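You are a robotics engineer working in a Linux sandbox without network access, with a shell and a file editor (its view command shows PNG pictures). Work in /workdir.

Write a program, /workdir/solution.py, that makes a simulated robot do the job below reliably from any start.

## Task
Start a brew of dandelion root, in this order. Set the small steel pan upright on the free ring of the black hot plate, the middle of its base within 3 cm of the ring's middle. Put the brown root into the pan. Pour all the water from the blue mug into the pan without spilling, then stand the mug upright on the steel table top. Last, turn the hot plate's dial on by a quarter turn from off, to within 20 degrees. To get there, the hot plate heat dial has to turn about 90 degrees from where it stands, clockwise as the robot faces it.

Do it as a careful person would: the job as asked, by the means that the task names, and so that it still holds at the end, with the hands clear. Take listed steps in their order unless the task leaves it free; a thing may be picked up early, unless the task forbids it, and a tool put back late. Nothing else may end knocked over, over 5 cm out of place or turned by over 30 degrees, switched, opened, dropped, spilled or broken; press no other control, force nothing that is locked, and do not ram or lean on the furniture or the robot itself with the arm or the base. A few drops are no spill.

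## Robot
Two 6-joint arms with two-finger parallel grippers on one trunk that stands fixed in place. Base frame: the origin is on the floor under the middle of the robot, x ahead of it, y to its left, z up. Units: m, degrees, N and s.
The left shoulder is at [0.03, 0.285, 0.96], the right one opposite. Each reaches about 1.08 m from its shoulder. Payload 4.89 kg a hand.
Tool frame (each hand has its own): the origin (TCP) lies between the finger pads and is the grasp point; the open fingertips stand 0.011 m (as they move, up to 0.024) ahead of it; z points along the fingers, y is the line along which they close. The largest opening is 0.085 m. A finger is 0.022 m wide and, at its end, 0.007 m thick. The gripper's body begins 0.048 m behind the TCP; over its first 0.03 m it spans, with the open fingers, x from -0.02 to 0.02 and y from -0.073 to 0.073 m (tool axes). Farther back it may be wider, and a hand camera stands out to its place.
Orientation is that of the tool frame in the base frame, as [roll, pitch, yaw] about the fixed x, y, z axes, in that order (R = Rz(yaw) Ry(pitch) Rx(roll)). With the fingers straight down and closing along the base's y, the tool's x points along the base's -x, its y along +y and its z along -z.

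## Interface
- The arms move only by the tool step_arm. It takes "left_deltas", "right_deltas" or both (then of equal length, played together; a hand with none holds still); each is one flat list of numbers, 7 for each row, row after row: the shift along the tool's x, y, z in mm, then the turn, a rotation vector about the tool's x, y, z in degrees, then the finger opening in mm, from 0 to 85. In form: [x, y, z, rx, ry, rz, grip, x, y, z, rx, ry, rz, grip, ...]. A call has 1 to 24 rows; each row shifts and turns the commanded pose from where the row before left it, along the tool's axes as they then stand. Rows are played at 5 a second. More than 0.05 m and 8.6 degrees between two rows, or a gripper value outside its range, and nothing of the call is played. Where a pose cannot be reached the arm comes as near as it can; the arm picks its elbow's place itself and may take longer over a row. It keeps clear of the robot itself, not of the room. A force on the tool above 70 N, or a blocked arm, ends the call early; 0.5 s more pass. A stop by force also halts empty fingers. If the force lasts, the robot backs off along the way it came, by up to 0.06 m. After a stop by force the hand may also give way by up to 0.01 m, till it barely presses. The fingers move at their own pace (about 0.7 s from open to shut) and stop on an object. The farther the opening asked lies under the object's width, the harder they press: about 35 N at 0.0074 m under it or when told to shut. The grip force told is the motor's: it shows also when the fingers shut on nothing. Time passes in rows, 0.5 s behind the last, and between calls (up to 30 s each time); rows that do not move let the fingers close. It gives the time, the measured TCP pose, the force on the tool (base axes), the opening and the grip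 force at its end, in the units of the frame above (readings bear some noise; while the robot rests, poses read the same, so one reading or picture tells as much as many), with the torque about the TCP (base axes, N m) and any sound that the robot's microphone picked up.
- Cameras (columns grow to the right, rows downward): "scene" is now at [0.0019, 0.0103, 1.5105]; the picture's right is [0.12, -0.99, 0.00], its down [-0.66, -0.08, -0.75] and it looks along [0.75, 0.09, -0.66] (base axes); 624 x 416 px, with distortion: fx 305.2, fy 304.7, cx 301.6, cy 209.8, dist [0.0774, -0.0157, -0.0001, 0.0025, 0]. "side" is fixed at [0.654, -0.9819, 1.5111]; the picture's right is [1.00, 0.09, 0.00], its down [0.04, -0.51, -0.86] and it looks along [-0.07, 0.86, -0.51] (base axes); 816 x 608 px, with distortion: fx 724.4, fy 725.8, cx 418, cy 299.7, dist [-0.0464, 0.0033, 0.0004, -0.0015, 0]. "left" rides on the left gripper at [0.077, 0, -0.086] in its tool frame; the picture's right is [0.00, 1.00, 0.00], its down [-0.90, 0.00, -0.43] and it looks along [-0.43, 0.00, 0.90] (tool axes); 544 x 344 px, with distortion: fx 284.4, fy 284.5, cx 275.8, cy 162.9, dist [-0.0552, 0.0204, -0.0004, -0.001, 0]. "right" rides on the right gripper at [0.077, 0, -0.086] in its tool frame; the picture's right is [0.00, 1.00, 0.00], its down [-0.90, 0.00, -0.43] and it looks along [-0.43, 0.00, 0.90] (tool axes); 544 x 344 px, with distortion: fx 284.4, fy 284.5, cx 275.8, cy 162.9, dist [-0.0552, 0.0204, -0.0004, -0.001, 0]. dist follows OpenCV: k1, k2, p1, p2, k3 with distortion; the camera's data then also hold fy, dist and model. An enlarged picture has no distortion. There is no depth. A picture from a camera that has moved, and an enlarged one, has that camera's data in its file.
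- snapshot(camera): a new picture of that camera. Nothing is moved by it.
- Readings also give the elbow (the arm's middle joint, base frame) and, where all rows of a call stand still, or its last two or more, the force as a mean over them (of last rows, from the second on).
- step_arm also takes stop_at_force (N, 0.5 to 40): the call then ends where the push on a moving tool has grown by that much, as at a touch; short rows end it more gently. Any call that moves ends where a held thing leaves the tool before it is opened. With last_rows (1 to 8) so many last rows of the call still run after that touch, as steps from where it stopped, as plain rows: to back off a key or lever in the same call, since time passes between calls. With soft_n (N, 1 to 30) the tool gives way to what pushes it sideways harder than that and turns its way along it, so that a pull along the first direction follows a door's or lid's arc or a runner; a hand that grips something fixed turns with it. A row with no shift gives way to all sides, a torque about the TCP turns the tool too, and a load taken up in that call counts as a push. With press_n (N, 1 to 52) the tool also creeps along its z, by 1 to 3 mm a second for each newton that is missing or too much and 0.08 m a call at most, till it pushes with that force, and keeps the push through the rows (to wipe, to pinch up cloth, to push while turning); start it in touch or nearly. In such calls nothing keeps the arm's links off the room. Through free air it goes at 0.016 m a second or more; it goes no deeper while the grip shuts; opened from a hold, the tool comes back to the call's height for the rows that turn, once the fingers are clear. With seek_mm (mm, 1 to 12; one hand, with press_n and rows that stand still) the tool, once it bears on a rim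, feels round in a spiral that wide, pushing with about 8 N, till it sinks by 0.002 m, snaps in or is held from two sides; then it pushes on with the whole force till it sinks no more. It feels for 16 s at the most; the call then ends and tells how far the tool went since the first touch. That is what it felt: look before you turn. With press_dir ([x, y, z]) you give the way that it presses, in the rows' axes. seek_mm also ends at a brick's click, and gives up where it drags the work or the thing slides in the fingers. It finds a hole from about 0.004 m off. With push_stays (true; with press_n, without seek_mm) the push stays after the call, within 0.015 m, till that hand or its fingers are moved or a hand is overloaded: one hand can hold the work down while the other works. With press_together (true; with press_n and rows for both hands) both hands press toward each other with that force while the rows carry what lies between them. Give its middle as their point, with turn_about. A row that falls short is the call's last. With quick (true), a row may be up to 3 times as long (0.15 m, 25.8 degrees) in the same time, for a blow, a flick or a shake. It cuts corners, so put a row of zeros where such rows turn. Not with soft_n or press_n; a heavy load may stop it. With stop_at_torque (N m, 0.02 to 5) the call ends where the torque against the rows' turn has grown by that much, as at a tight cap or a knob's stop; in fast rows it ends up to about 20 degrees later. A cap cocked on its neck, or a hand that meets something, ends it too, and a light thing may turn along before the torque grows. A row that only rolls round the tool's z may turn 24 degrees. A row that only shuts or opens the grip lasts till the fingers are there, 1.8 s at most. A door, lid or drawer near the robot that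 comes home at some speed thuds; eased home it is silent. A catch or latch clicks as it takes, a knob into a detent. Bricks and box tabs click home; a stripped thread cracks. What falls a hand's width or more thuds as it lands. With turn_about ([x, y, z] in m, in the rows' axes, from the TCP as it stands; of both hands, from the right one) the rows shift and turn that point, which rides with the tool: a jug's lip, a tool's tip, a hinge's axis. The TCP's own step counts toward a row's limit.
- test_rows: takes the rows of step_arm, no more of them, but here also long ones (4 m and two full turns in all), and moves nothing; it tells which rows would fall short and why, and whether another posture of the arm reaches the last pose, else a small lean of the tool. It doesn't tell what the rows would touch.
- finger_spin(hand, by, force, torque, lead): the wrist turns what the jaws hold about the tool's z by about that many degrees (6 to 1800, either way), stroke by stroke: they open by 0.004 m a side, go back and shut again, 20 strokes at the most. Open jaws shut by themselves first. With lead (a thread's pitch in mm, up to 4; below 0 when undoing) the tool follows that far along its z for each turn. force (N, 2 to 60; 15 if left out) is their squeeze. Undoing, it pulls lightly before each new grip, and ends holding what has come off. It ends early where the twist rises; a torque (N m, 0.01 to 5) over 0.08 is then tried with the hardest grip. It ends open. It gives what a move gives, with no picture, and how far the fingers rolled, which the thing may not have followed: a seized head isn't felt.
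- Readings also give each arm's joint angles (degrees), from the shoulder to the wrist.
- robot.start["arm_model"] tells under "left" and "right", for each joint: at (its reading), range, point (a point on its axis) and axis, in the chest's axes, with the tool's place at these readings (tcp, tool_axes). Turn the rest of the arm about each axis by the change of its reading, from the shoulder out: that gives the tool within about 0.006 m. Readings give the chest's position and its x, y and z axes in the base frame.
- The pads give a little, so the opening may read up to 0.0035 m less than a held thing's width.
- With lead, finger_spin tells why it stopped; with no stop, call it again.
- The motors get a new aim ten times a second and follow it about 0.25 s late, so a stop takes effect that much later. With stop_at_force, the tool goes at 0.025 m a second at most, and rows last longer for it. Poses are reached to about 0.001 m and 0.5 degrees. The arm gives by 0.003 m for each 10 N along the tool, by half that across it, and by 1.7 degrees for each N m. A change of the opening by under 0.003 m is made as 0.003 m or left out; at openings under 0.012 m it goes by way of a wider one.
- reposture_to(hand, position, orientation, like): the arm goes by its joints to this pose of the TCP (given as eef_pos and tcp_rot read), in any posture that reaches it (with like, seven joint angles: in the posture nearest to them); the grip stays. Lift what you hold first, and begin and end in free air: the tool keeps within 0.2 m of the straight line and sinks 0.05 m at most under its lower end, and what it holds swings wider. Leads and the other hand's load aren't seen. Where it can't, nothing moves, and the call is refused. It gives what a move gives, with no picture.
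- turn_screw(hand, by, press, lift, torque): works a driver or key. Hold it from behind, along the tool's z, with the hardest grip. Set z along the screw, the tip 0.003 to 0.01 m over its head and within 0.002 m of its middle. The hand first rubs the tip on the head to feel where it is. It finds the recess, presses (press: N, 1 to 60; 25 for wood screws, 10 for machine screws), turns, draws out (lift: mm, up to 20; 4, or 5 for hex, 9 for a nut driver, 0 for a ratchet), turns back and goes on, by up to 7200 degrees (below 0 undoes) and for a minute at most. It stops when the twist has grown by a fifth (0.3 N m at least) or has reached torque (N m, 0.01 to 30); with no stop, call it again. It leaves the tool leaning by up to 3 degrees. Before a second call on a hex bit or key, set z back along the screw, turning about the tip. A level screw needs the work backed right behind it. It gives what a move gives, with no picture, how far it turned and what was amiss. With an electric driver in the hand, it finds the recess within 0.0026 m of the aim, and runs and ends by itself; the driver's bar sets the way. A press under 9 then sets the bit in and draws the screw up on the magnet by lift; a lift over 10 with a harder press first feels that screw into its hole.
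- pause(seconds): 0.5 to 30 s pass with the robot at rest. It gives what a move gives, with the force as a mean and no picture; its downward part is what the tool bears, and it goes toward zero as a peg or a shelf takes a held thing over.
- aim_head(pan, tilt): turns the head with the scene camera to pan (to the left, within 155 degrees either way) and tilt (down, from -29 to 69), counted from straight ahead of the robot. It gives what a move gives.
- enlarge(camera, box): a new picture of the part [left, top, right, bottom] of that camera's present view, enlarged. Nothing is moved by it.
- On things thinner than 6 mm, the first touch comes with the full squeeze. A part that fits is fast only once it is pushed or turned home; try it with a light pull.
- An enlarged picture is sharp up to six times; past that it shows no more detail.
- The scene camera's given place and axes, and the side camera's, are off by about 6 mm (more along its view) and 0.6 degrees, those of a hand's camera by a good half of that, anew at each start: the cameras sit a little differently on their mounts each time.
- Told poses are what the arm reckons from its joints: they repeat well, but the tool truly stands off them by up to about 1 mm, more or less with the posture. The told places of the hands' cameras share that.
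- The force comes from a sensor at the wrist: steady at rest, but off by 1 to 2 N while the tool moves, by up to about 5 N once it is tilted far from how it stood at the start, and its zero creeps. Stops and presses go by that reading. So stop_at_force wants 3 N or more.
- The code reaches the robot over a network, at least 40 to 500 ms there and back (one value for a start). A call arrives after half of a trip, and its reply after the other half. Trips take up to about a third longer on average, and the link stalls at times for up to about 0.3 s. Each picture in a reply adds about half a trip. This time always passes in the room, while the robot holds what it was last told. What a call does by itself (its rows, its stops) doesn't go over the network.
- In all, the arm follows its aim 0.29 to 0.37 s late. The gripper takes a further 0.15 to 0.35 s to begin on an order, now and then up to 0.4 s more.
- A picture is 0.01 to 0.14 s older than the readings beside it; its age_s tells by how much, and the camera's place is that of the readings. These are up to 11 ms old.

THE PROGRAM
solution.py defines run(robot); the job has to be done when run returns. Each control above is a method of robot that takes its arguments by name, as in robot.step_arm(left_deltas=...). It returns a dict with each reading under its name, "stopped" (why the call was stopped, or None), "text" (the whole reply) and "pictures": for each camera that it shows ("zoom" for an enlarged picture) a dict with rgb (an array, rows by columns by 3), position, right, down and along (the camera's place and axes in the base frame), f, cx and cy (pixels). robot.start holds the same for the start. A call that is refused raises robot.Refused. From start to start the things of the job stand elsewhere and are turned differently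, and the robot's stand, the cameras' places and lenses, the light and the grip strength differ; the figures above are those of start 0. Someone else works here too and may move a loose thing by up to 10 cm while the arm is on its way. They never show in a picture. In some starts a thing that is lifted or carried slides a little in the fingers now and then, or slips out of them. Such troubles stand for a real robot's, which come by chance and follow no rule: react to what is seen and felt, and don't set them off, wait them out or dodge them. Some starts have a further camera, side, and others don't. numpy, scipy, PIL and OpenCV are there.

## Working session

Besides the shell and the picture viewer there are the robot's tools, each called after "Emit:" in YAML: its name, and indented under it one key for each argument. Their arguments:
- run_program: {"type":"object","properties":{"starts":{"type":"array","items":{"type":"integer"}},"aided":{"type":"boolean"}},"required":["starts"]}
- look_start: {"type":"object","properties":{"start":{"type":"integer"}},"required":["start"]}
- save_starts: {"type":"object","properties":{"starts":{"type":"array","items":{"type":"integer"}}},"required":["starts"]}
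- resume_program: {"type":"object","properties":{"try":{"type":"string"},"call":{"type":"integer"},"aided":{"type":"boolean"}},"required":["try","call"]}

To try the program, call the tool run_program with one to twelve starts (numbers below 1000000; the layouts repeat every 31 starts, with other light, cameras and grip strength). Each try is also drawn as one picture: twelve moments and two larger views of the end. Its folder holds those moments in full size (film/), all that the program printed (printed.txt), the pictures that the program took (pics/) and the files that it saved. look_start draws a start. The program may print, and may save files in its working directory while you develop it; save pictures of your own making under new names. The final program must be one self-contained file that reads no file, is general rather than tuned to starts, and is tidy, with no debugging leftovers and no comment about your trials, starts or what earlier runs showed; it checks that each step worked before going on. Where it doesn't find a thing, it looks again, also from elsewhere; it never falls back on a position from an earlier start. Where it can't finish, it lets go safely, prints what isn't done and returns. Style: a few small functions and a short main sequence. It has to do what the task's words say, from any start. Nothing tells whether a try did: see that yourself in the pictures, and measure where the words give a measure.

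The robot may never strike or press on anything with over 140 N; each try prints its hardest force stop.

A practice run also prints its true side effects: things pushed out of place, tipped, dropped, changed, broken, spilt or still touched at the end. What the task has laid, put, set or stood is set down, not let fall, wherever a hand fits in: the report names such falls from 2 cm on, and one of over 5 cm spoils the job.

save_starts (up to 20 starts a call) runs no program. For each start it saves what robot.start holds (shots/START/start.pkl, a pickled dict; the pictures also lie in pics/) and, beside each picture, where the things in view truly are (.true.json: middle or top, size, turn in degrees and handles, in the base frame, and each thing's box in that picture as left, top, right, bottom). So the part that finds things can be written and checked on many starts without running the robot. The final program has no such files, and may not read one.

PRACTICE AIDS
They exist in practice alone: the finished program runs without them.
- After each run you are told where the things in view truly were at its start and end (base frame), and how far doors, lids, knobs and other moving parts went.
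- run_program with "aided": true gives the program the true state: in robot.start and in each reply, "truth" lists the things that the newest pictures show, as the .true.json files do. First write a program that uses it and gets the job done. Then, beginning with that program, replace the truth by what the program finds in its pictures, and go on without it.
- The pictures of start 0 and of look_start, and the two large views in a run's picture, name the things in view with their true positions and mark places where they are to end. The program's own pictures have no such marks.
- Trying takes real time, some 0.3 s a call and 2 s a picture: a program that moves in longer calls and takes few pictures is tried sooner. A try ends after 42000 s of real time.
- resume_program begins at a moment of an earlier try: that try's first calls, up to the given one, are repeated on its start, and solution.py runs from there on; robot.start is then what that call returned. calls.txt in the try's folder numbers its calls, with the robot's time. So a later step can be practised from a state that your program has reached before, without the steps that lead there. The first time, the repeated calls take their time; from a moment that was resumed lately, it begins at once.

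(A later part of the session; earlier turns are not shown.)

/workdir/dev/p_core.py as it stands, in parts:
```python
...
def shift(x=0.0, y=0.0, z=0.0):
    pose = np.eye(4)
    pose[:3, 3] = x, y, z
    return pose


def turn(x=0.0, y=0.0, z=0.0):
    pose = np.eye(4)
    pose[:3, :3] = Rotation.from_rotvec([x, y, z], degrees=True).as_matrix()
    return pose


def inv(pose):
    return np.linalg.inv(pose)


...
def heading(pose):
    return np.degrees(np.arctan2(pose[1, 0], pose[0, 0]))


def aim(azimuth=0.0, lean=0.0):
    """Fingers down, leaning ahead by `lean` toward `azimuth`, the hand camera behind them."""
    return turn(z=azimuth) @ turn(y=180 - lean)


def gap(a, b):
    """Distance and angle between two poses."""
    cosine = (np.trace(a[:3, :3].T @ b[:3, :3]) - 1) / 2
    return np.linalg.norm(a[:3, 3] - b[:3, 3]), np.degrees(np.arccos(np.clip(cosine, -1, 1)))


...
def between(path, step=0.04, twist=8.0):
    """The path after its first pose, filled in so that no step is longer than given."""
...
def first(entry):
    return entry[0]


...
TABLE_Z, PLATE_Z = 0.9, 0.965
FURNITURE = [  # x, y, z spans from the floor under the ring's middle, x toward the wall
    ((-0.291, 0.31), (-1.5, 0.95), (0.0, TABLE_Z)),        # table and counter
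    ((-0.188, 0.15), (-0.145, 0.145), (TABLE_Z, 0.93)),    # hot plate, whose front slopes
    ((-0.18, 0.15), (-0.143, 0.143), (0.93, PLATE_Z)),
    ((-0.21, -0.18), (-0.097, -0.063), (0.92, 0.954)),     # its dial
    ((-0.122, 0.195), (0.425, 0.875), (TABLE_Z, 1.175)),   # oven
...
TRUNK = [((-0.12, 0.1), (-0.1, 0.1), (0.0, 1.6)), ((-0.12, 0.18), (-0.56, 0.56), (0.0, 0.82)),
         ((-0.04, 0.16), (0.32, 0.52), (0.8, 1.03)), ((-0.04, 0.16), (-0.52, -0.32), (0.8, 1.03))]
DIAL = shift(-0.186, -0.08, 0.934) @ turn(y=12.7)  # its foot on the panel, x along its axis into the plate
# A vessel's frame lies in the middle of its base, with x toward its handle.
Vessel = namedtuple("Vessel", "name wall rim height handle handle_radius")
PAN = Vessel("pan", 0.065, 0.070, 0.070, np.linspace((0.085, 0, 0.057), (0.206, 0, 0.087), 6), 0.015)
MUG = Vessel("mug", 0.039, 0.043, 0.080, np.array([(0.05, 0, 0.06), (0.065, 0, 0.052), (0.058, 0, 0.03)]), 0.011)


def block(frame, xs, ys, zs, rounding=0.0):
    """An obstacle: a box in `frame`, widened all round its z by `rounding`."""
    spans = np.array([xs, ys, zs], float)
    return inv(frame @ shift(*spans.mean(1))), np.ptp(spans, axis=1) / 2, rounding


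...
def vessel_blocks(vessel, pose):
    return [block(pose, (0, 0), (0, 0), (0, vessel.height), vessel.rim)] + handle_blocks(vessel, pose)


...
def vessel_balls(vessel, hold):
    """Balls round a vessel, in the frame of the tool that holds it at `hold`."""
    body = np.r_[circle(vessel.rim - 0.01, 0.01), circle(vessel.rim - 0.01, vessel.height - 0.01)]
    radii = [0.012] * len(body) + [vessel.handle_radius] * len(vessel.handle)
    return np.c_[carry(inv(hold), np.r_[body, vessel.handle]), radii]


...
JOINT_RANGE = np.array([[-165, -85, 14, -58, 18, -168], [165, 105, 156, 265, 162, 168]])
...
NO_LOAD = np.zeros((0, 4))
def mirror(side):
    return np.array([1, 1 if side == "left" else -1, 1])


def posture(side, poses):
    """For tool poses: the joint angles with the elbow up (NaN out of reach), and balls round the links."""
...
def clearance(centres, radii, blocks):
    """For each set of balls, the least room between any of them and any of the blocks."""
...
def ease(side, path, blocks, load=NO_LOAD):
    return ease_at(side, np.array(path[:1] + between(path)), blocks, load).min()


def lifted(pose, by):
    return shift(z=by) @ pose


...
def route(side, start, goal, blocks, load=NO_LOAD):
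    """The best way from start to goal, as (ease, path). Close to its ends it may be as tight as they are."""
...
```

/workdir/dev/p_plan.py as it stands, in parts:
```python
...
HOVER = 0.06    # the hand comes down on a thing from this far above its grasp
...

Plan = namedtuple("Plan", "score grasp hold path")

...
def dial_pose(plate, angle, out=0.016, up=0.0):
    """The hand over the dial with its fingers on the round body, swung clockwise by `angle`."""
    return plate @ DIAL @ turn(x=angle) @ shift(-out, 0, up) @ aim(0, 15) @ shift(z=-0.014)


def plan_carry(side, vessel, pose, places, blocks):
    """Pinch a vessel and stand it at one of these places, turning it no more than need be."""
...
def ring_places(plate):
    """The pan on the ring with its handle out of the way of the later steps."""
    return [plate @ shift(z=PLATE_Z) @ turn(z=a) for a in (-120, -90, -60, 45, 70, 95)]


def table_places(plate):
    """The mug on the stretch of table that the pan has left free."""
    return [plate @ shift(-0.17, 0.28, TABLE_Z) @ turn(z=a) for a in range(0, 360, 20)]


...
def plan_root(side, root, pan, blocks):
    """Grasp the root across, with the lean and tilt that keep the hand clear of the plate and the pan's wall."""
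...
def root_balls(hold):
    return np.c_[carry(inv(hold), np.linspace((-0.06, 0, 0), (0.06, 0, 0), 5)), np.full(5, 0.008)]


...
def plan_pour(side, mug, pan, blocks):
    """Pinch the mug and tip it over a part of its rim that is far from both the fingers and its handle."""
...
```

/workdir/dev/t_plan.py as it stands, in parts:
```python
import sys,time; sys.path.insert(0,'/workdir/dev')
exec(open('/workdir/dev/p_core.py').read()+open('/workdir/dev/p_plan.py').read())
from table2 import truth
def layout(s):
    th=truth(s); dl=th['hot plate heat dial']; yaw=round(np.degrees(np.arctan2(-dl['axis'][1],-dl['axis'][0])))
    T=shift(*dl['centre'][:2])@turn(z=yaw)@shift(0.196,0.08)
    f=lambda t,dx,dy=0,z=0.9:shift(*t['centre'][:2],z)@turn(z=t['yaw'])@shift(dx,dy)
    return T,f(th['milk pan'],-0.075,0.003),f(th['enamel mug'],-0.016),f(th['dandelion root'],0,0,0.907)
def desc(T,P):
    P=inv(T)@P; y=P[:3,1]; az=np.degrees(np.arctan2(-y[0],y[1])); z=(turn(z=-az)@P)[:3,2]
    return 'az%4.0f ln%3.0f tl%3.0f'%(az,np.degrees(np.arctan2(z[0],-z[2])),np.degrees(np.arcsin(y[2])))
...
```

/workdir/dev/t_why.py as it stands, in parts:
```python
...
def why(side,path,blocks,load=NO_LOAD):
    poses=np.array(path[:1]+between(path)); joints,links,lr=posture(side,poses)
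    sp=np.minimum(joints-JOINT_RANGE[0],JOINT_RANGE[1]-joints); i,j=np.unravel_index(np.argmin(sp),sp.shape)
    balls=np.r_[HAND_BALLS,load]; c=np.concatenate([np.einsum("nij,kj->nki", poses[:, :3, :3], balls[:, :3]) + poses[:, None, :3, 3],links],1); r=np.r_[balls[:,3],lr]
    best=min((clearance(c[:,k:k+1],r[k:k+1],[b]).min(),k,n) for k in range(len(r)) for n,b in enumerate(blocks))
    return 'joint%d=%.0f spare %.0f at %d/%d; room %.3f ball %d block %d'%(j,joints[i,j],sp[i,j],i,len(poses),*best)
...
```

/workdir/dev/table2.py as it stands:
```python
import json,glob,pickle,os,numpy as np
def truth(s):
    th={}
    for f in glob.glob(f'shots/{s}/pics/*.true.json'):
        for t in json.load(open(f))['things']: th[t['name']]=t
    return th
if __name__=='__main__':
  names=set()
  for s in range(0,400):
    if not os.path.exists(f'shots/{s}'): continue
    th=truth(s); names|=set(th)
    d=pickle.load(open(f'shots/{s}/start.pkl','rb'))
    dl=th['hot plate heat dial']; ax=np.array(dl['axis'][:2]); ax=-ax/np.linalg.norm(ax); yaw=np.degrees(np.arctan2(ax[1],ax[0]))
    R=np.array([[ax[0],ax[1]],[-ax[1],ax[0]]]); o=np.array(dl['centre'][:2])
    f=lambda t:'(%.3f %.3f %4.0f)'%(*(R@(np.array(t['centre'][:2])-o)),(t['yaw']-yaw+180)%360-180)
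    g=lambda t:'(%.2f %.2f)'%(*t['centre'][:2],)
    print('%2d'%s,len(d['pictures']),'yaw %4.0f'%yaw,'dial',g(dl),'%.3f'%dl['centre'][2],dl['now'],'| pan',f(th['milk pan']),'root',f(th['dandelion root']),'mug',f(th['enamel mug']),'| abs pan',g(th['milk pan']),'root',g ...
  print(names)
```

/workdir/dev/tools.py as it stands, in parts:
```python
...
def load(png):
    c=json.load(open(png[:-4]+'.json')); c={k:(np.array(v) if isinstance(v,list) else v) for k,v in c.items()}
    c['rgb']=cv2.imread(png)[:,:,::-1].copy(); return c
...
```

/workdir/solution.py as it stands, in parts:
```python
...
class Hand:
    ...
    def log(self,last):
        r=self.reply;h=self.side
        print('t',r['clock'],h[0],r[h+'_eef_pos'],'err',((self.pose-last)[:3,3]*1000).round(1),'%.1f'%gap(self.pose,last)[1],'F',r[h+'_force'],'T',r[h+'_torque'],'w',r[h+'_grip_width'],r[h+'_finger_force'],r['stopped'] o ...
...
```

```bash
cd /workdir; cat > dev/p_job.py <<'EOF'


# ---------------------------------------------------------------- the robot at the table


class Trouble(Exception):
    """A step can't go on as planned."""


def require(condition, otherwise):
    if not condition:
        raise Trouble(otherwise)


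class Hand:
    def __init__(self, robot, side):
        self.robot, self.side, self.grip, self.trail = robot, side, 85.0, []
        self.read(robot.start)

    def read(self, reply):
        self.pose = shift(*reply[self.side + "_eef_pos"])
        self.pose[:3, :3] = Rotation.from_euler("xyz", reply[self.side + "_tcp_rot"], degrees=True).as_matrix()
        self.width, self.force, self.text = reply[self.side + "_grip_width"], reply[self.side + "_force"], reply["text"]
        return reply["stopped"]

    def play(self, poses, **options):
        """Play these poses as rows; returns why that ended early, if it did."""
        for start in range(0, len(poses), 24):
            chunk, rows = poses[start:start + 24], []
            for a, b in zip([self.pose] + chunk, chunk):
                step = inv(a) @ b
                rows += [*step[:3, 3] * 1000, *Rotation.from_matrix(step[:3, :3]).as_rotvec(degrees=True), self.grip]
            stopped = self.read(self.robot.step_arm(**{self.side + "_deltas": list(map(float, rows))}, **options))
            self.trail += chunk[:1 + int(np.argmin([np.dot(gap(self.pose, pose), (1, 0.002)) for pose in chunk]))]
            if stopped:
                return stopped
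        return None

    def move(self, *path, grip=None, step=0.04, twist=7.0):
        self.grip = self.grip if grip is None else grip
        stopped = self.play(between([self.pose, *path], step, twist))
        require(not stopped, f"the arm was stopped: {stopped}")
        require(np.less(gap(self.pose, path[-1]), (0.01, 4)).all(), "the arm fell short")

    def feel(self, goal, force):
        """Go slowly toward the goal; True if that ends at a touch."""
        return bool(self.play(between([self.pose, goal], step=0.005), stop_at_force=force))

    def squeeze(self, grip, **options):
        self.grip = grip
        self.play([self.pose], **options)

    def weight(self):
        self.read(self.robot.pause(seconds=1.0))
        return -self.force[2]

    def picture(self):
        return self.robot.snapshot(camera=self.side)["pictures"][self.side]


class Bench:
    """The working hand, and where things were last seen."""

    def __init__(self, robot):
        self.robot, self.hands = robot, {side: Hand(robot, side) for side in ("left", "right")}
        self.hand, self.plate, self.places, self.held, self.doubted = None, None, {}, None, set()

    def blocks(self, but=None):
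        blocks = [block(np.eye(4), *spans) for spans in TRUNK]
        if self.plate is not None:
            blocks += [block(self.plate, *spans) for spans in FURNITURE]
        for vessel in (PAN, MUG):
            if vessel.name in self.places and vessel is not but:
                blocks += vessel_blocks(vessel, self.places[vessel.name])
        return blocks

    def go(self, goal, load=NO_LOAD, **manner):
        score, path = route(self.hand.side, self.hand.pose, goal, self.blocks(but=self.held), load)
        require(score > 0, "there is no free way for the arm")
        self.hand.move(*path[1:], **manner)

    def views(self, spot, distance, count=2):
        """Pictures of a spot by the hand camera, each from another side."""
        poses = viewpoints(self.hand.side, self.hand.pose, spot, distance, self.blocks())
        while poses and count:
            score, path = route(self.hand.side, self.hand.pose, poses[0], self.blocks())
            poses = [pose for pose in poses if gap(pose, path[-1])[1] > (35 if score > 0.5 else 1)]
            if score > 0.5:
                count -= 1
                self.hand.move(*path[1:], grip=85)
                yield self.hand.picture()

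    def sweep(self):
        """Pictures of the surroundings: by the head, and by the hands where their arms are in its way."""
        for hand in self.hands.values():
            hand.move(parked(hand.side))
        for aside in (0, -35, 35):
            reply = self.robot.aim_head(pan=self.robot.start["head pan, tilt"][0] + aside, tilt=38)
            yield self.robot.enlarge(camera="scene", box=[132, 90, 492, 330])["pictures"]["zoom"]
            for hand in self.hands.values():
                hand.move(parked(hand.side, aside))
                yield hand.picture()

    def find_plate(self):
        for picture in self.sweep():
            self.plate = find_plate(picture)
            if self.plate is not None:
                self.hand = self.hands["left" if self.plate[1, 3] > 0 else "right"]
                for near in self.views(carry(self.plate, (-0.03, 0, PLATE_Z)), 0.42):
                    plate = find_plate(near)
                    if plate is not None:
                        self.plate = plate
                        return
                self.go(parked(self.hand.side))
        self.plate = None
        raise Trouble("I can't find the hot plate")

    def spot(self, thing):
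        """Where a thing may be: where it was last seen, then what shows in wide views of the table."""
        if thing.name in self.places:
            yield self.places[thing.name]
        for x, y in ((-0.12, 0.25), (-0.15, 0.0), (-0.15, 0.5)):
            for picture in self.views(carry(self.plate, (x, y, TABLE_Z)), 0.52):
                for other in (PAN, MUG, ROOT):
                    if other is thing or other.name not in self.places:
                        pose = find(other, picture, self.plate, self.places)
                        if pose is not None:
                            self.places[other.name] = pose
                            if other is thing:
                                yield pose

    def locate(self, thing):
        for guess in self.spot(thing):
            for picture in self.views(carry(guess, thing.middle), 0.3):
                pose = find(thing, picture, self.plate, self.places, guess)
                if pose is not None:
                    self.places[thing.name] = pose
                    return pose
        raise Trouble(f"I can't find the {thing.name}")

    def hover(self, thing, pose, grip):
        """Bring the hand over a thing, and see that it is still there."""
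        self.go(pose, grip=grip)
        place = self.places[thing.name]
        still_there(thing, self.hand.picture(), place)

    def pinch(self, vessel, plan):
        hand, place = self.hand, self.places[vessel.name]
        grasp = place @ plan.grasp
        self.hover(vessel, lifted(grasp, HOVER), 32)
        unladen = hand.weight()
        hand.trail = [hand.pose]
        require(not hand.feel(grasp, 3.5), f"the hand met something on its way down to the {vessel.name}")
        hand.squeeze(0)
        require(hand.width > 0.002, f"the fingers missed the {vessel.name}")
        self.held, hand.trail = vessel, [grasp]
        hand.picture()
        hand.move(lifted(grasp, 0.01), lifted(place @ plan.hold, 0.03), step=0.008, twist=2)
        print('weight', hand.weight() - unladen, hand.width)
        hand.picture()

    def carry(self, goal, hold):
        self.go(goal, vessel_balls(self.held, hold), step=0.02, twist=4)

    def stand(self, goal):
        """Lower the held vessel till it bears on what is under it, and let go."""
        hand, vessel = self.hand, self.held
        hand.picture()
        require(hand.feel(lifted(goal, -0.015), 4.5) and hand.width > 0.002, f"the {vessel.name} didn't come to stand")
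        print('stood at', (hand.pose - goal)[:3, 3].round(4), hand.width)
        hand.squeeze(30)
        self.held = None
        hand.move(lifted(hand.pose, HOVER), step=0.015)

    def move_vessel(self, vessel, places):
        plan = plan_carry(self.hand.side, vessel, self.places[vessel.name], places, self.blocks(but=vessel))
        require(plan, f"the {vessel.name} is out of reach")
        self.pinch(vessel, plan)
        self.carry(plan.path[0], plan.hold)
        self.stand(plan.path[-1])
        self.places[vessel.name] = plan.path[-1] @ inv(plan.hold)
        return self.locate(vessel)

    def let_go(self):
        """Put back what the hand still holds, the way it came, and lift the hand clear."""
        hand = self.hand
        if self.held and hand.width > 0.002:
            back = hand.trail[::-1]
            hand.play(between([hand.pose] + [pose for pose in back if gap(pose, back[-1])[0] > 0.015], 0.02, 4))
            hand.feel(lifted(back[-1], -0.01), 4.5)
        self.held = None
        hand.squeeze(max(hand.grip, 30))
        hand.play(between([hand.pose, lifted(hand.pose, HOVER)], 0.015))


# ---------------------------------------------------------------- the job


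def set_pan(bench):
    def off_ring(pan):
        return gap(pan, bench.plate @ shift(z=PLATE_Z))[0]

    if off_ring(bench.locate(PAN)) > 0.015:
        require(off_ring(bench.move_vessel(PAN, ring_places(bench.plate))) < 0.015, "the pan stands off the ring")


def add_root(bench):
    hand, root, pan = bench.hand, bench.locate(ROOT), bench.places["pan"]
    plan = plan_root(hand.side, root, pan, bench.blocks(but=PAN))
    require(plan, "the root is out of reach")
    grasp = root @ plan.grasp
    bench.hover(ROOT, grasp @ shift(z=-HOVER), 35)
    require(not hand.feel(lifted(grasp, 0.008), 3.5), "the hand met something on its way down to the root")
    hand.feel(lifted(grasp, -0.008), 3)
    print('touch', (hand.pose - grasp)[:3, 3].round(4))
    hand.move(lifted(hand.pose, 0.003))
    hand.squeeze(5)
    require(hand.width > 0.0062, "the fingers missed the root")
    bench.held, hand.trail = ROOT, [hand.pose]
    hand.move(lifted(grasp, 0.03), step=0.01)
    hand.picture()
    bench.go(plan.path[0], root_balls(plan.hold), step=0.03)
    hand.picture()
    hand.move(lifted(plan.path[-1], 0.03), step=0.015)
    touched = hand.feel(lifted(plan.path[-1], -0.02), 3)
    print('laid', touched, (hand.pose - plan.path[-1])[:3, 3].round(4), hand.width)
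    hand.squeeze(22)
    bench.held = None
    hand.move(plan.path[0], step=0.015)
    bench.locate(PAN)


def pour_water(bench):
    hand, pan = bench.hand, bench.places["pan"]
    plan = plan_pour(hand.side, bench.locate(MUG), pan, bench.blocks(but=MUG))
    if not plan or plan.score < 0.25:
        plan = plan_pour(hand.side, bench.move_vessel(MUG, table_places(bench.plate)), pan, bench.blocks(but=MUG))
    require(plan, "the mug is out of reach")
    bench.pinch(MUG, plan)
    bench.carry(plan.path[0], plan.hold)
    full = hand.weight()
    hand.move(*plan.path[1:], step=0.008, twist=1.7)
    print('tilted', hand.weight(), hand.weight(), hand.weight())
    hand.picture()
    hand.move(*plan.path[-2::-1], step=0.02, twist=5.1)
    print('poured', full - hand.weight())
    goal = plan_stand(hand.side, hand.pose, plan.hold, table_places(bench.plate), bench.blocks(but=MUG))
    bench.carry(lifted(goal, 0.03), plan.hold)
    bench.stand(goal)
    bench.places["mug"] = goal @ inv(plan.hold)
    bench.locate(MUG)


def turn_dial(bench):
    hand, plate = bench.hand, bench.plate
    bench.go(dial_view(plate), grip=85)
    read_dial(hand.picture(), plate)
    bench.go(dial_pose(plate, -45, 0.03, 0.06), grip=48)
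    require(not hand.feel(dial_pose(plate, -45, 0.024), 3.5), "the hand met something on its way to the dial")
    hand.feel(dial_pose(plate, -45, 0.006), 3)
    touch = (inv(dial_pose(plate, -45, 0)) @ hand.pose)[:3, 3]
    print('touch', touch)
    hand.move(dial_pose(plate, -45))
    hand.squeeze(0, soft_n=3)
    print('centred', (inv(dial_pose(plate, -45)) @ hand.pose)[:3, 3].round(4), hand.width, hand.force)
    hand.move(*[dial_pose(plate, a) for a in range(-40, 46, 5)], twist=5.1)
    print('turned', hand.force, 'click' in hand.text)
    hand.squeeze(48)
    hand.move(dial_pose(plate, 45, 0.025, 0.06), step=0.015)
    bench.go(dial_view(plate), grip=85)
    read_dial(hand.picture(), plate)


STEPS = [("set the pan on the ring", set_pan), ("put the root into the pan", add_root),
         ("pour the water and stand the mug on the table", pour_water), ("turn the dial", turn_dial)]


def attempt(step, bench, tries=4):
    for left in reversed(range(tries)):
        try:
            return step(bench)
        except (Trouble, bench.robot.Refused) as trouble:
            print(f"{trouble}." + (" I'll try again." if left else ""))
            bench.let_go()
    raise Trouble("that went wrong too often")


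def run(robot):
    bench, todo = Bench(robot), list(STEPS)
    try:
        bench.find_plate()
        while todo:
            attempt(todo[0][1], bench)
            todo.pop(0)
        bench.go(parked(bench.hand.side))
    except (Trouble, robot.Refused) as trouble:
        print(f"Stopping, as {trouble}.")
    print("Not done: " + "; ".join(name for name, _ in todo) + "." if todo else "The brew is started.")
EOF
python3 - <<'EOF'
s=open('dev/p_core.py').read()
s=s.replace('''Vessel = namedtuple("Vessel", "name wall rim height handle handle_radius")
PAN = Vessel("pan", 0.065,''','''Vessel = namedtuple("Vessel", "name middle wall rim height handle handle_radius")
PAN = Vessel("pan", (0.03, 0, 0.07), 0.065,''').replace('MUG = Vessel("mug", 0.039','MUG = Vessel("mug", (0, 0, 0.08), 0.039')
s=s.replace('''

def block(''','''ROOT = namedtuple("Root", "name middle")("root", (0, 0, 0))  # its frame lies in its middle, with x toward the thick end


def block(''',1)
open('dev/p_core.py','w').write(s)
s=open('dev/p_plan.py').read()
s+='''

def plan_stand(side, start, hold, places, blocks):
    """Where the hand stands the mug that it holds."""
    goals = [place @ hold for place in places]
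    return max(goals, key=lambda goal: ease(side, [goal, lifted(goal, HOVER)], blocks) - gap(start, goal)[1] / 600)


def parked(side, aside=0):
    sign = mirror(side)[1]
    return turn(z=-sign * abs(aside) / 2) @ shift(0.3, sign * 0.7, 1.32) @ aim(sign * 30)


def viewpoints(side, start, spot, distance, blocks):
    """The poses from which the hand camera has a free view of a spot; steep and near ones come first."""
    sight = np.c_[carry(CAMERA, np.linspace((0, 0, 0.1), (0, 0, distance - 0.1), 4)), np.full(4, 0.015)]
    options = []
    for azimuth, slant in product(range(0, 360, 20), (-25, -10, 10, 25, 35, 45, 55)):
        pose = shift(*spot) @ aim(azimuth, slant) @ shift(z=-distance) @ inv(CAMERA)
        score = ease(side, [pose], blocks, sight)
        if score > 0.4:
            options.append((score - max(abs(slant), 20) / 60 - gap(start, pose)[1] / 400, pose))
    return [pose for _, pose in sorted(options, key=first, reverse=True)]


def dial_view(plate):
    return plate @ DIAL @ aim(0, 55) @ shift(z=-0.21) @ inv(CAMERA)
'''
s=s.replace("Plan = namedtuple(",'CAMERA = shift(0.077, 0, -0.086) @ turn(y=-25.4)  # on the tool, z along its view\n\nPlan = namedtuple(').replace("aslant\n\nCAMERA","aslant\nCAMERA")
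open('dev/p_plan.py','w').write(s)
EOF
cat > dev/p_stub.py <<'EOF'


def _seen(picture, name):
    return next((t for t in picture['truth'] if t['name'] == name), None)
def _pose(name, t):
    dx, dy = {'pan': (-0.075, 0.003), 'mug': (-0.016, 0), 'root': (0, 0)}[name]
    z = t['foot_top_z'][0] + (0.007 if name == 'root' else 0)
    return shift(*t['centre'][:2], z) @ turn(z=t['yaw']) @ shift(dx, dy)
NAMES = {'pan': 'milk pan', 'mug': 'enamel mug', 'root': 'dandelion root'}
def _plate(truth):
    for t in truth:
        if t['name'] == 'hot plate heat dial':
            return shift(*t['centre'][:2]) @ turn(z=round(np.degrees(np.arctan2(-t['axis'][1], -t['axis'][0])))) @ shift(0.196, 0.08)
def find_plate(picture):
    return _plate(picture['truth'])
def find(thing, picture, plate, places, guess=None):
    t = _seen(picture, NAMES[thing.name])
    return _pose(thing.name, t) if t else None
def still_there(thing, picture, place):
    t = _seen(picture, NAMES[thing.name])
    require(not t or gap(_pose(thing.name, t), place)[0] < 0.008, f"the {thing.name} has been moved")
def read_dial(picture, plate):
    print('dial', (_seen(picture, 'hot plate heat dial') or {}).get('now'))
EOF
cat > dev/p_debug.py <<'EOF'


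import pickle, sys
class _Spy:
    def __init__(self, robot):
        self.robot, self.start, self.Refused, self.n, self.log, self.last, self.clock = robot, robot.start, robot.Refused, 0, [], {}, 0
        self.note(robot.start, 'start')
    def note(self, reply, where):
        for t in reply.get('truth', []):
            if t['name'] in ('milk pan', 'enamel mug', 'dandelion root'):
                key = (*np.round(t['centre'], 3).tolist(), round(t.get('yaw', 0)), round(t.get('tilt', 0)))
                old = self.last.get(t['name'])
                if old and (np.abs(np.subtract(key, old)) > (.002, .002, .002, 2, 2)).any():
                    print('      truth', t['name'], key, 'at', where)
                self.last[t['name']] = key
    def __getattr__(self, name):
        def call(**kw):
            reply = getattr(self.robot, name)(**kw); self.n += 1
            f = sys._getframe(1); where = []
            while f and f.f_code.co_name not in ('attempt', 'run'):
                where.append(f.f_code.co_name); f = f.f_back
            where = '<'.join(where)
            self.note(reply, where)
            if reply.get('stopped') and 'as much as was asked' not in reply['stopped']:
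                print('   STOP', self.n, where, reply['stopped'])
            heard = [l for l in reply['text'].split('\n') if l.startswith('heard')]
            if heard: print('   ', self.n, where, heard)
            for cam, p in (reply.get('pictures') or {}).items():
                if 'truth' in reply: p['truth'] = reply['truth']
                if name in ('snapshot', 'enlarge'):
                    side = kw['camera'] if kw['camera'] != 'scene' else 'right'
                    self.log.append(dict(p, rgb=cv2.imencode('.png', p['rgb'])[1].tobytes(), where=where, call=self.n, cam=cam,
                                         tcp=reply.get(side + '_eef_pos'), rot=reply.get(side + '_tcp_rot'), width=reply.get(side + '_grip_width')))
            self.clock = reply.get('clock', self.clock)
            return reply
        return call
_run = run
def run(robot):
    spy = _Spy(robot)
    try:
        _run(spy)
    finally:
        print('calls', spy.n, 'clock', spy.clock)
        pickle.dump(spy.log, open('log.pkl', 'wb'))
EOF
cat dev/p_core.py dev/p_plan.py dev/p_stub.py dev/p_job.py dev/p_debug.py > solution.py; python3 -c "import solution"; python3 -c "
import json;print(json.dumps(json.load(open('shots/0/pics/000_scene.true.json'))['things'][:12]))" | cut -c1-2500; python3 -c "
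import pickle
print([ (s,pickle.load(open(f'shots/{s}/start.pkl','rb'))['head pan, tilt']) for s in range(31)])"
```

```text
[{"name": "milk pan", "centre": [0.78, 0.126, 0.949], "size": [0.288, 0.145, 0.098], "yaw": 180.0, "tilt": 0, "foot_top_z": [0.9, 0.998], "handles": [[0.695, 0.123, 0.976]], "box": [271, 151, 315, 201]}, {"name": "hot plate", "top": [0.865, -0.2, 0.965], "size": [0.15, 0.15], "yaw": -90.0}, {"name": "dandelion root", "centre": [0.601, -0.114, 0.908], "size": [0.135, 0.016, 0.016], "yaw": -99.0, "tilt": 0, "foot_top_z": [0.899, 0.916], "box": [344, 236, 397, 246]}, {"name": "enamel mug", "centre": [0.654, 0.342, 0.94], "size": [0.118, 0.086, 0.08], "yaw": 111.0, "tilt": 0, "foot_top_z": [0.9, 0.98], "handles": [[0.634, 0.395, 0.951]], "box": [186, 183, 231, 223]}, {"name": "hot plate heat dial", "centre": [0.669, -0.28, 0.937], "handles": [[0.67, -0.28, 0.937]], "moves": "turns", "axis": [-0.98, 0.0, 0.22], "pivot": [0.679, -0.28, 0.934], "now": 210.0, "shut_open": [210.0, 0.0], "box": [424, 211, 439, 225]}, {"name": "mini oven temperature dial", "centre": [0.733, 0.268, 1.092], "handles": [[0.734, 0.268, 1.092]], "moves": "turns", "axis": [1.0, 0.0, 0.0], "pivot": [0.743, 0.268, 1.092], "now": -0.0, "shut_open": [0.0, 270.0], "box": [229, 138, 234, 152]}, {"name": "mini oven timer dial", "centre": [0.733, 0.268, 0.994], "handles": [[0.734, 0.268, 0.994]], "moves": "turns", "axis": [1.0, 0.0, 0.0], "pivot": [0.743, 0.268, 0.994], "now": -0.0, "shut_open": [0.0, 270.0], "box": [233, 168, 245, 181]}]
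[(0, [6.7, 41.3]), (1, [6.9, 28.9]), (2, [5.5, 28.0]), (3, [10.4, 31.3]), (4, [12.1, 39.0]), (5, [7.4, 27.3]), (6, [8.1, 34.0]), (7, [6.0, 42.4]), (8, [12.5, 42.0]), (9, [11.7, 46.6]), (10, [5.5, 28.3]), (11, [9.4, 38.4]), (12, [10.3, 32.1]), (13, [3.1, 45.7]), (14, [-33.1, 30.8]), (15, [9.6, 39.9]), (16, [9.3, 45.0]), (17, [7.8, 38.6]), (18, [9.7, 36.0]), (19, [7.7, 33.8]), (20, [4.5, 43.5]), (21, [8.8, 34.8]), (22, [10.2, 35.0]), (23, [4.7, 29.9]), (24, [7.7, 39.3]), (25, [9.2, 31.8]), (26, [4.4, 27.6]), (27, [50.0, 46.3]), (28, [4.4, 36.9]), (29, [-34.0, 33.8]), (30, [6.5, 30.7])]
```

Emit:
run_program:
  starts: [0,1,2,3]
  aided: true

```text
start 0: the program ran to its end; ended at 104 s after 63 calls; force stops 0; side effects: none; picture: runs/009_start0/film.png
truly, at the start (base frame, m): milk pan middle [0.78, 0.126, 0.949], turned 180.0 degrees; hot plate top [0.865, -0.2, 0.965], turned -90.0 degrees; dandelion root middle [0.601, -0.114, 0.908], turned -99.0 degrees; enamel mug middle [0.654, 0.342, 0.94], turned 111.0 degrees; hot plate heat dial middle [0.669, -0.28, 0.937], turned to 210.0 degrees (shut 210.0, open 0.0); mini oven temperature dial middle [0.733, 0.268, 1.092], turned to -0.0 degrees (shut 0.0, open 270.0); mini oven timer dial middle [0.733, 0.268, 0.994], turned to -0.0 degrees (shut 0.0, open 270.0)
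truly, at the end (base frame, m): milk pan middle [0.859, -0.126, 1.014], turned 95.0 degrees; hot plate top [0.865, -0.2, 0.965], turned -90.0 degrees; dandelion root middle [0.862, -0.199, 1.009], turned -117.0 degrees; pan top [0.862, -0.201, 0.97], turned 95.0 degrees; enamel mug middle [0.654, 0.342, 0.94], turned 111.0 degrees; cooking table top top [0.874, 0.15, 0.9], turned -90.0 degrees; hot plate heat dial middle [0.669, -0.28, 0.937], turned to 210.0 degrees (shut 210.0, open 0.0); mini oven temperature dial middle [0.733, 0.268, 1.092], turned to -0.0 degrees (shut 0.0, open 270.0); mini oven timer dial middle [0.733, 0.268, 0.994], turned to -0.0 degrees (shut 0.0, open 270.0); mini oven door middle [0.747, 0.489, 1.043], turned to -0.0 degrees (shut 0.0, open 88.0)
truly, parts that move: hot plate heat dial turns from 210 (shut) to 0 (open) degrees: 210 at the start, 210 to 210 on the way, 210 at the end; mini oven temperature dial turns from 0 (shut) to 270 (open) degrees: -0 at the start, -0 to -0 on the way, -0 at the end; mini oven timer dial turns from 0 (shut) to 270 (open) degrees: -0 at the start, -0 to -0 on the way, -0 at the end; mini oven door turns from 0 (shut) to 88 (open) degrees: -0 at the start, -0 to -0 on the way, -0 at the end
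      truth milk pan (0.78, 0.121, 0.978, -179, 1) at play<move<pinch<move_vessel<set_pan
weight 4.1 0.0076
      truth milk pan (0.839, -0.083, 1.044, 108, 1) at play<move<go<carry<move_vessel<set_pan
      truth milk pan (0.856, -0.125, 1.045, 97, 1) at play<move<go<carry<move_vessel<set_pan
      truth milk pan (0.858, -0.125, 1.015, 96, 1) at play<feel<stand<move_vessel<set_pan
stood at [ 0.0002 -0.0004 -0.0003] 0.0076
touch [ 0.0004  0.     -0.0018]
      truth dandelion root (0.599, -0.114, 0.937, -100, 0) at play<move<add_root
      truth dandelion root (0.862, -0.199, 1.097, -116, 33) at play<move<go<add_root
      truth dandelion root (0.862, -0.2, 1.043, -116, 33) at play<move<add_root
      truth dandelion root (0.862, -0.199, 1.009, -117, 29) at play<feel<add_root
laid True [ 0.0003  0.0009 -0.0038] 0.0096
there is no free way for the arm. I'll try again.
there is no free way for the arm. I'll try again.
there is no free way for the arm. I'll try again.
there is no free way for the arm.
Stopping, as that went wrong too often.
Not done: pour the water and stand the mug on the table; turn the dial.
calls 63 clock 103.9

start 1: the program ran to its end; ended at 196 s after 95 calls; force stops 0; side effects: none; picture: runs/009_start1/film.png
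truly, at the start (base frame, m): milk pan middle [0.882, 0.038, 0.949], turned 180.0 degrees; hot plate top [0.865, -0.2, 0.965], turned -90.0 degrees; dandelion root middle [0.63, -0.03, 0.908], turned 90.0 degrees; enamel mug middle [0.65, 0.165, 0.94], turned 90.0 degrees; cooking table top top [0.874, 0.15, 0.9], turned -90.0 degrees; hot plate heat dial middle [0.669, -0.28, 0.937], turned to 210.0 degrees (shut 210.0, open 0.0); mini oven temperature dial middle [0.733, 0.268, 1.092], turned to -0.0 degrees (shut 0.0, open 270.0)
truly, at the end (base frame, m): milk pan middle [0.822, -0.263, 1.014], turned -121.0 degrees; hot plate top [0.865, -0.2, 0.965], turned -90.0 degrees; dandelion root middle [0.865, -0.209, 1.003], turned 152.0 degrees; pan top [0.863, -0.201, 0.97], turned -121.0 degrees; enamel mug middle [0.711, 0.084, 0.94], turned 23.0 degrees; cooking table top top [0.874, 0.15, 0.9], turned -90.0 degrees; hot plate heat dial middle [0.669, -0.28, 0.937], turned to 120.2 degrees (shut 210.0, open 0.0)
truly, parts that move: hot plate heat dial turns from 210 (shut) to 0 (open) degrees: 210 at the start, 120.2 to 210 on the way, 120.2 at the end; mini oven temperature dial turns from 0 (shut) to 270 (open) degrees: -0 at the start, -0 to -0 on the way, -0 at the end; mini oven timer dial turns from 0 (shut) to 270 (open) degrees: -0 at the start, -0 to -0 on the way, -0 at the end; mini oven door turns from 0 (shut) to 88 (open) degrees: -0 at the start, -0 to -0 on the way, -0 at the end; kettle lid turns from 0 (shut) to 82 (open) degrees: -0 at the start, -0 to -0 on the way, -0 at the end; kettle switch turns from 0 (shut) to 14 (open) degrees: 0 at the start, 0 to 0 on the way, 0 at the end
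pinch<move_vessel<set_pan
      truth milk pan (0.88, 0.04, 0.978, 179, 1) at play<move<pinch<move_vessel<set_pan
weight 4.1 0.008
      truth milk pan (0.823, -0.264, 1.045, -121, 1) at play<move<go<carry<move_vessel<set_pan
      truth milk pan (0.822, -0.264, 1.014, -122, 1) at play<feel<stand<move_vessel<set_pan
stood at [ 0.0008  0.0004 -0.    ] 0.008
touch [-0.0001 -0.0001 -0.0014]
      truth dandelion root (0.632, -0.03, 0.908, 89, 1) at play<squeeze<add_root
      truth dandelion root (0.633, -0.03, 0.936, 89, 1) at play<move<add_root
      truth dandelion root (0.865, -0.2, 1.097, 147, 33) at play<move<go<add_root
      truth dandelion root (0.866, -0.201, 1.042, 147, 33) at play<move<add_root
      truth dandelion root (0.866, -0.201, 1.012, 147, 29) at play<feel<add_root
laid True [0.0001 0.     0.0005] 0.0099
      truth dandelion root (0.866, -0.203, 1.01, 147, 30) at play<squeeze<add_root
      truth enamel mug (0.651, 0.163, 0.941, 95, 1) at play<squeeze<pinch<pour_water
      truth enamel mug (0.65, 0.165, 0.967, 94, 2) at play<move<pinch<pour_water
weight 2.5999999999999996 0.0113
      truth enamel mug (0.814, -0.099, 1.115, 67, 2) at play<move<go<carry<pour_water
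      truth enamel mug (0.906, -0.249, 1.115, 52, 2) at play<move<go<carry<pour_water
      truth enamel mug (0.915, -0.263, 1.103, 50, 32) at play<move<pour_water
      truth dandelion root (0.865, -0.209, 1.003, 152, 110) at play<move<pour_water
      truth enamel mug (0.913, -0.259, 1.09, 38, 72) at play<move<pour_water
      truth enamel mug (0.898, -0.235, 1.102, 21, 112) at play<move<pour_water
      truth enamel mug (0.898, -0.234, 1.104, 21, 114) at play<move<pour_water
tilted 4.3 4.5 4.6
      truth enamel mug (0.907, -0.248, 1.09, 52, 3) at play<move<pour_water
      truth enamel mug (0.907, -0.249, 1.115, 52, 2) at play<move<pour_water
poured 0.5999999999999996
      truth enamel mug (0.711, 0.085, 1.061, 24, 2) at play<move<go<carry<pour_water
      truth enamel mug (0.71, 0.085, 0.969, 24, 2) at play<move<go<carry<pour_water
      truth enamel mug (0.71, 0.085, 0.942, 24, 2) at play<feel<stand<pour_water
stood at [ 0.0002 -0.0002  0.0025] 0.0113
      truth enamel mug (0.711, 0.084, 0.94, 23, 0) at play<squeeze<stand<pour_water
dial 210.0
touch [ 0.01223288  0.00044714 -0.00272384]
centred [-0.0005  0.0001 -0.0001] 0.0331 [-1.5, -0.2, 0.7]
    90 play<move<turn_dial ['heard: click']
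turned [-0.8, 1.5, -5.1] True
dial 120.2
The brew is started.
calls 95 clock 195.8

start 2: the program ran to its end; ended at 130 s after 65 calls; force stops 0; side effects: none; picture: runs/009_start2/film.png
truly, at the start (base frame, m): milk pan middle [0.874, 0.142, 0.949], turned 180.0 degrees; hot plate top [0.815, -0.2, 0.965], turned -90.0 degrees; dandelion root middle [0.584, 0.038, 0.908], turned -106.0 degrees; enamel mug middle [0.623, 0.361, 0.94], turned -74.0 degrees; cooking table top top [0.824, 0.15, 0.9], turned -90.0 degrees; hot plate heat dial middle [0.619, -0.28, 0.937], turned to 210.0 degrees (shut 210.0, open 0.0); mini oven temperature dial middle [0.683, 0.268, 1.092], turned to -0.0 degrees (shut 0.0, open 270.0); mini oven timer dial middle [0.683, 0.268, 0.994], turned to -0.0 degrees (shut 0.0, open 270.0)
truly, at the end (base frame, m): milk pan middle [0.809, -0.127, 1.014], turned 95.0 degrees; hot plate top [0.815, -0.2, 0.965], turned -90.0 degrees; dandelion root middle [0.812, -0.2, 1.009], turned -117.0 degrees; pan top [0.812, -0.202, 0.97], turned 95.0 degrees; enamel mug middle [0.623, 0.361, 0.94], turned -74.0 degrees; cooking table top top [0.824, 0.15, 0.9], turned -90.0 degrees; hot plate heat dial middle [0.619, -0.28, 0.937], turned to 210.0 degrees (shut 210.0, open 0.0); mini oven temperature dial middle [0.683, 0.268, 1.092], turned to -0.0 degrees (shut 0.0, open 270.0); mini oven timer dial middle [0.683, 0.268, 0.994], turned to -0.0 degrees (shut 0.0, open 270.0); mini oven door middle [0.697, 0.489, 1.043], turned to -0.0 degrees (shut 0.0, open 88.0)
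truly, parts that move: hot plate heat dial turns from 210 (shut) to 0 (open) degrees: 210 at the start, 210 to 210 on the way, 210 at the end; mini oven temperature dial turns from 0 (shut) to 270 (open) degrees: -0 at the start, -0 to -0 on the way, -0 at the end; mini oven timer dial turns from 0 (shut) to 270 (open) degrees: -0 at the start, -0 to -0 on the way, -0 at the end; mini oven door turns from 0 (shut) to 88 (open) degrees: -0 at the start, -0 to -0 on the way, -0 at the end
      truth milk pan (0.874, 0.138, 0.973, -179, 3) at play<move<pinch<move_vessel<set_pan
weight 3.5000000000000004 0.0088
      truth milk pan (0.811, -0.082, 1.036, 107, 3) at play<move<go<carry<move_vessel<set_pan
      truth milk pan (0.809, -0.125, 1.036, 95, 4) at play<move<go<carry<move_vessel<set_pan
      truth milk pan (0.81, -0.125, 1.014, 95, 3) at play<feel<stand<move_vessel<set_pan
stood at [0.0005 0.0001 0.0066] 0.0088
      truth milk pan (0.809, -0.127, 1.014, 95, 0) at play<squeeze<stand<move_vessel<set_pan
touch [ 0.0005  0.0002 -0.0018]
      truth dandelion root (0.583, 0.038, 0.936, -107, 0) at play<move<add_root
      truth dandelion root (0.81, -0.2, 1.097, -117, 33) at play<move<go<add_root
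      truth dandelion root (0.812, -0.201, 1.042, -117, 33) at play<move<add_root
      truth dandelion root (0.812, -0.2, 1.009, -117, 29) at play<feel<add_root
laid True [ 0.0003  0.001  -0.0035] 0.0095
there is no free way for the arm. I'll try again.
there is no free way for the arm. I'll try again.
there is no free way for the arm. I'll try again.
there is no free way for the arm.
Stopping, as that went wrong too often.
Not done: pour the water and stand the mug on the table; turn the dial.
calls 65 clock 129.5

start 3: the program ran to its end; ended at 74 s after 45 calls; force stops 0; side effects: none; picture: runs/009_start3/film.png
truly, at the start (base frame, m): milk pan middle [0.844, 0.097, 0.949], turned 180.0 degrees; hot plate top [0.815, -0.15, 0.965], turned -90.0 degrees; dandelion root middle [0.569, 0.071, 0.908], turned -122.0 degrees; enamel mug middle [0.598, 0.336, 0.94], turned 87.0 degrees; cooking table top top [0.824, 0.2, 0.9], turned -90.0 degrees; hot plate heat dial middle [0.619, -0.23, 0.937], turned to 210.0 degrees (shut 210.0, open 0.0); mini oven temperature dial middle [0.683, 0.318, 1.092], turned to -0.0 degrees (shut 0.0, open 270.0)
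truly, at the end (base frame, m): milk pan middle [0.772, -0.214, 1.014], turned -121.0 degrees; hot plate top [0.815, -0.15, 0.965], turned -90.0 degrees; dandelion root middle [0.569, 0.071, 0.908], turned -122.0 degrees; pan top [0.814, -0.152, 0.97], turned -121.0 degrees; enamel mug middle [0.598, 0.336, 0.94], turned 87.0 degrees; cooking table top top [0.824, 0.2, 0.9], turned -90.0 degrees; hot plate heat dial middle [0.619, -0.23, 0.937], turned to 210.0 degrees (shut 210.0, open 0.0); mini oven temperature dial middle [0.683, 0.318, 1.092], turned to -0.0 degrees (shut 0.0, open 270.0); mini oven timer dial middle [0.683, 0.318, 0.994], turned to -0.0 degrees (shut 0.0, open 270.0); hot plate middle [0.795, -0.15, 0.932], turned -90.0 degrees
truly, parts that move: hot plate heat dial turns from 210 (shut) to 0 (open) degrees: 210 at the start, 210 to 210 on the way, 210 at the end; mini oven temperature dial turns from 0 (shut) to 270 (open) degrees: -0 at the start, -0 to -0 on the way, -0 at the end; kettle lid turns from 0 (shut) to 82 (open) degrees: -0 at the start, -0 to -0 on the way, -0 at the end; mini oven timer dial turns from 0 (shut) to 270 (open) degrees: -0 at the start, -0 to -0 on the way, -0 at the end; mini oven door turns from 0 (shut) to 88 (open) degrees: -0 at the start, -0 to -0 on the way, -0 at the end
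      truth milk pan (0.844, 0.098, 0.95, -179, 0) at play<squeeze<pinch<move_vessel<set_pan
      truth milk pan (0.842, 0.1, 0.977, 179, 1) at play<move<pinch<move_vessel<set_pan
weight 3.5 0.0081
      truth milk pan (0.771, -0.214, 1.044, -121, 1) at play<move<go<carry<move_vessel<set_pan
      truth milk pan (0.771, -0.215, 1.014, -122, 1) at play<feel<stand<move_vessel<set_pan
stood at [-0.0001 -0.0012  0.0004] 0.0081
there is no free way for the arm. I'll try again.
there is no free way for the arm. I'll try again.
there is no free way for the arm. I'll try again.
there is no free way for the arm.
Stopping, as that went wrong too often.
Not done: put the root into the pan; pour the water and stand the mug on the table; turn the dial.
calls 45 clock 73.4
```

```bash
cd /workdir; cat > dev/t_mock.py <<'EOF'
"""Kinematic mock of the whole flow: checks that plans and routes exist."""
import sys,time,pickle,io,contextlib; sys.path.insert(0,'/workdir/dev')
exec(''.join(open('/workdir/dev/%s.py'%p).read() for p in('p_core','p_plan','p_job')))
from t_plan import layout,desc
from t_why import why
W={}
class R:
    class Refused(Exception): pass
    def aim_head(s,**k): return {}
    def enlarge(s,**k): return {'pictures':{'zoom':None}}
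def _play(self,poses,**o):
    for p in poses:
        self.pose=p; self.trail.append(p); W['rows']+=1
    j=posture(self.side,np.array(poses))[0]
    if np.isnan(j).any() or (j<JOINT_RANGE[0]).any() or (j>JOINT_RANGE[1]).any() or np.abs(np.diff(j,axis=0,prepend=j[:1])).max()>45: W['log'].append('BADJOINT '+sys._getframe(2).f_code.co_name)
    self.width=max(self.grip/1000,0.033 if sys._getframe(2).f_code.co_name=='turn_dial' else 0.01); self.text='heard: click'
Hand.play=_play
def _feel(self,goal,force):
    f=sys._getframe(1); line=open('/workdir/dev/p_job.py').read().split('\n')[f.f_lineno-1-OFF]
    touch='not hand.feel' not in line
    self.play([lifted(goal,0.012) if touch and 'dial' not in line else goal]); return touch
OFF=(open('/workdir/dev/p_core.py').read()+open('/workdir/dev/p_plan.py').read()).count('\n')
Hand.feel=_feel; Hand.picture=lambda s:None
def _w(s): W['w']=W.get('w',0)+1; return {'pinch':[0,3][W['w']%2==0]}.get(sys._getframe(1).f_code.co_name,-W['w'])
Hand.weight=_w
find_plate=lambda *a:W['plate']
def find(thing,picture,plate,places,guess=None): return W[thing.name]
still_there=lambda *a:True
read_dial=lambda *a:None
_stand=Bench.stand
def stand(self,goal):
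    v=self.held; _stand(self,goal); W[v.name]=goal@inv(W['hold'])
Bench.stand=stand
_pinch=Bench.pinch
def pinch(self,v,plan): W['hold']=plan.hold; W['w']=0; W['log'].append('%s %.2f'%(v.name,plan.score)); _pinch(self,v,plan)
Bench.pinch=pinch
_go=Bench.go
def go(self,goal,load=NO_LOAD,**m):
    B=self.blocks(but=self.held); sc,path=route(self.hand.side,self.hand.pose,goal,B,load)
    if sc<0.4: W['log'].append('\n    route %.2f in %s %s -> %s: %s\n    '%(sc,sys._getframe(1).f_code.co_name,desc(self.plate,self.hand.pose),desc(self.plate,goal),why(self.hand.side,path,B,load)))
    _go(self,goal,load,**m)
Bench.go=go
def free(T,pan,mug,root):
    B=[block(T,*f) for f in FURNITURE[1:]]
    pb=vessel_balls(PAN,inv(pan)); mb=vessel_balls(MUG,inv(mug)); rb=root_balls(inv(root))
    c=lambda b,B:clearance(b[None,:,:3],b[:,3],B)[0]
    I=inv(T)
    return c(pb,B)>0.008 and c(mb,B+vessel_blocks(PAN,pan))>0.01 and c(rb,B+vessel_blocks(PAN,pan)+vessel_blocks(MUG,mug))>0.02 and (I@mug)[0,3]>-0.25 and carry(I,rb[:,:3])[:,0].min()>-0.29 and -0.2<(I@pan)[0,3]<0.15 and carry(I,rb[:,:3])[:,1].min()>-0.15
for s in map(int,sys.argv[1:]):
    t0=time.time(); T,pan,mug,root=layout(s%31)
    if s>=31:
        rng=np.random.default_rng(s)
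        while 1:
            L=[shift(*rng.uniform(-.075,.075,2))@p@turn(z=rng.uniform(-20,20)) for p in(pan,mug,root)]
            if free(T,*L): break
        pan,mug,root=L
    W.update(plate=T,pan=pan,mug=mug,root=root,log=[],rows=0)
    r=R(); r.start=pickle.load(open('shots/%d/start.pkl'%(s%31),'rb'))
    out=io.StringIO()
    with contextlib.redirect_stdout(out): run(r)
    bad=[l for l in out.getvalue().split('\n') if 'again' in l or 'Not done' in l or 'Stopping' in l]
    f=lambda p:'(%.2f %.2f %.0f)'%(*(inv(T)@p)[:2,3],heading(inv(T)@p))
    print(s,' '.join(dict.fromkeys(W['log'])),sorted(set(bad)) or 'ok',f(pan)+f(mug)+f(root) if bad else '','rows',W['rows'],'%.0fs'%(time.time()-t0),flush=True)
EOF
python3 dev/t_mock.py 0 1 2 3
```

```text
0 pan 0.79 mug 0.48 
    route -9.00 in hover az-100 ln-35 tl -0 -> az  87 ln 50 tl  0: joint5=178 spare -10 at 5/23; room -0.001 ball 13 block 8
     
    route -9.00 in hover az-100 ln-35 tl  0 -> az  87 ln 50 tl  0: joint5=178 spare -10 at 5/23; room -0.001 ball 13 block 8
     ['Not done: pour the water and stand the mug on the table; turn the dial.', 'Stopping, as that went wrong too often.', "there is no free way for the arm. I'll try again."] (-0.01 0.32 180)(-0.21 0.53 111)(-0.26 0.09 -99) rows 238 6s
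1 pan 0.22 mug 0.64 
    route 0.29 in hover az-100 ln-35 tl -0 -> az 102 ln 50 tl  0: joint2=27 spare 13 at 19/41; room 0.009 ball 17 block 0
     ok  rows 565 3s
2 pan 0.48 mug 0.27 
    route -9.00 in hover az-100 ln-50 tl -0 -> az  82 ln 50 tl  0: joint5=179 spare -11 at 4/24; room 0.007 ball 13 block 9
     
    route -9.00 in hover az-100 ln-50 tl  0 -> az  82 ln 50 tl  0: joint5=179 spare -11 at 4/24; room 0.007 ball 13 block 9
     ['Not done: pour the water and stand the mug on the table; turn the dial.', 'Stopping, as that went wrong too often.', "there is no free way for the arm. I'll try again."] (0.13 0.34 180)(-0.20 0.58 -74)(-0.23 0.24 -106) rows 271 8s
3 pan 0.22 
    route -9.00 in hover az 180 ln-35 tl  0 -> az-122 ln  0 tl  0: joint5=-177 spare -9 at 5/10; room 0.034 ball 17 block 0
     ['Not done: put the root into the pan; pour the water and stand the mug on the table; turn the dial.', 'Stopping, as that went wrong too often.', "there is no free way for the arm. I'll try again."] (0.10 0.24 180)(-0.22 0.47 87)(-0.25 0.22 -122) rows 181 2s
```

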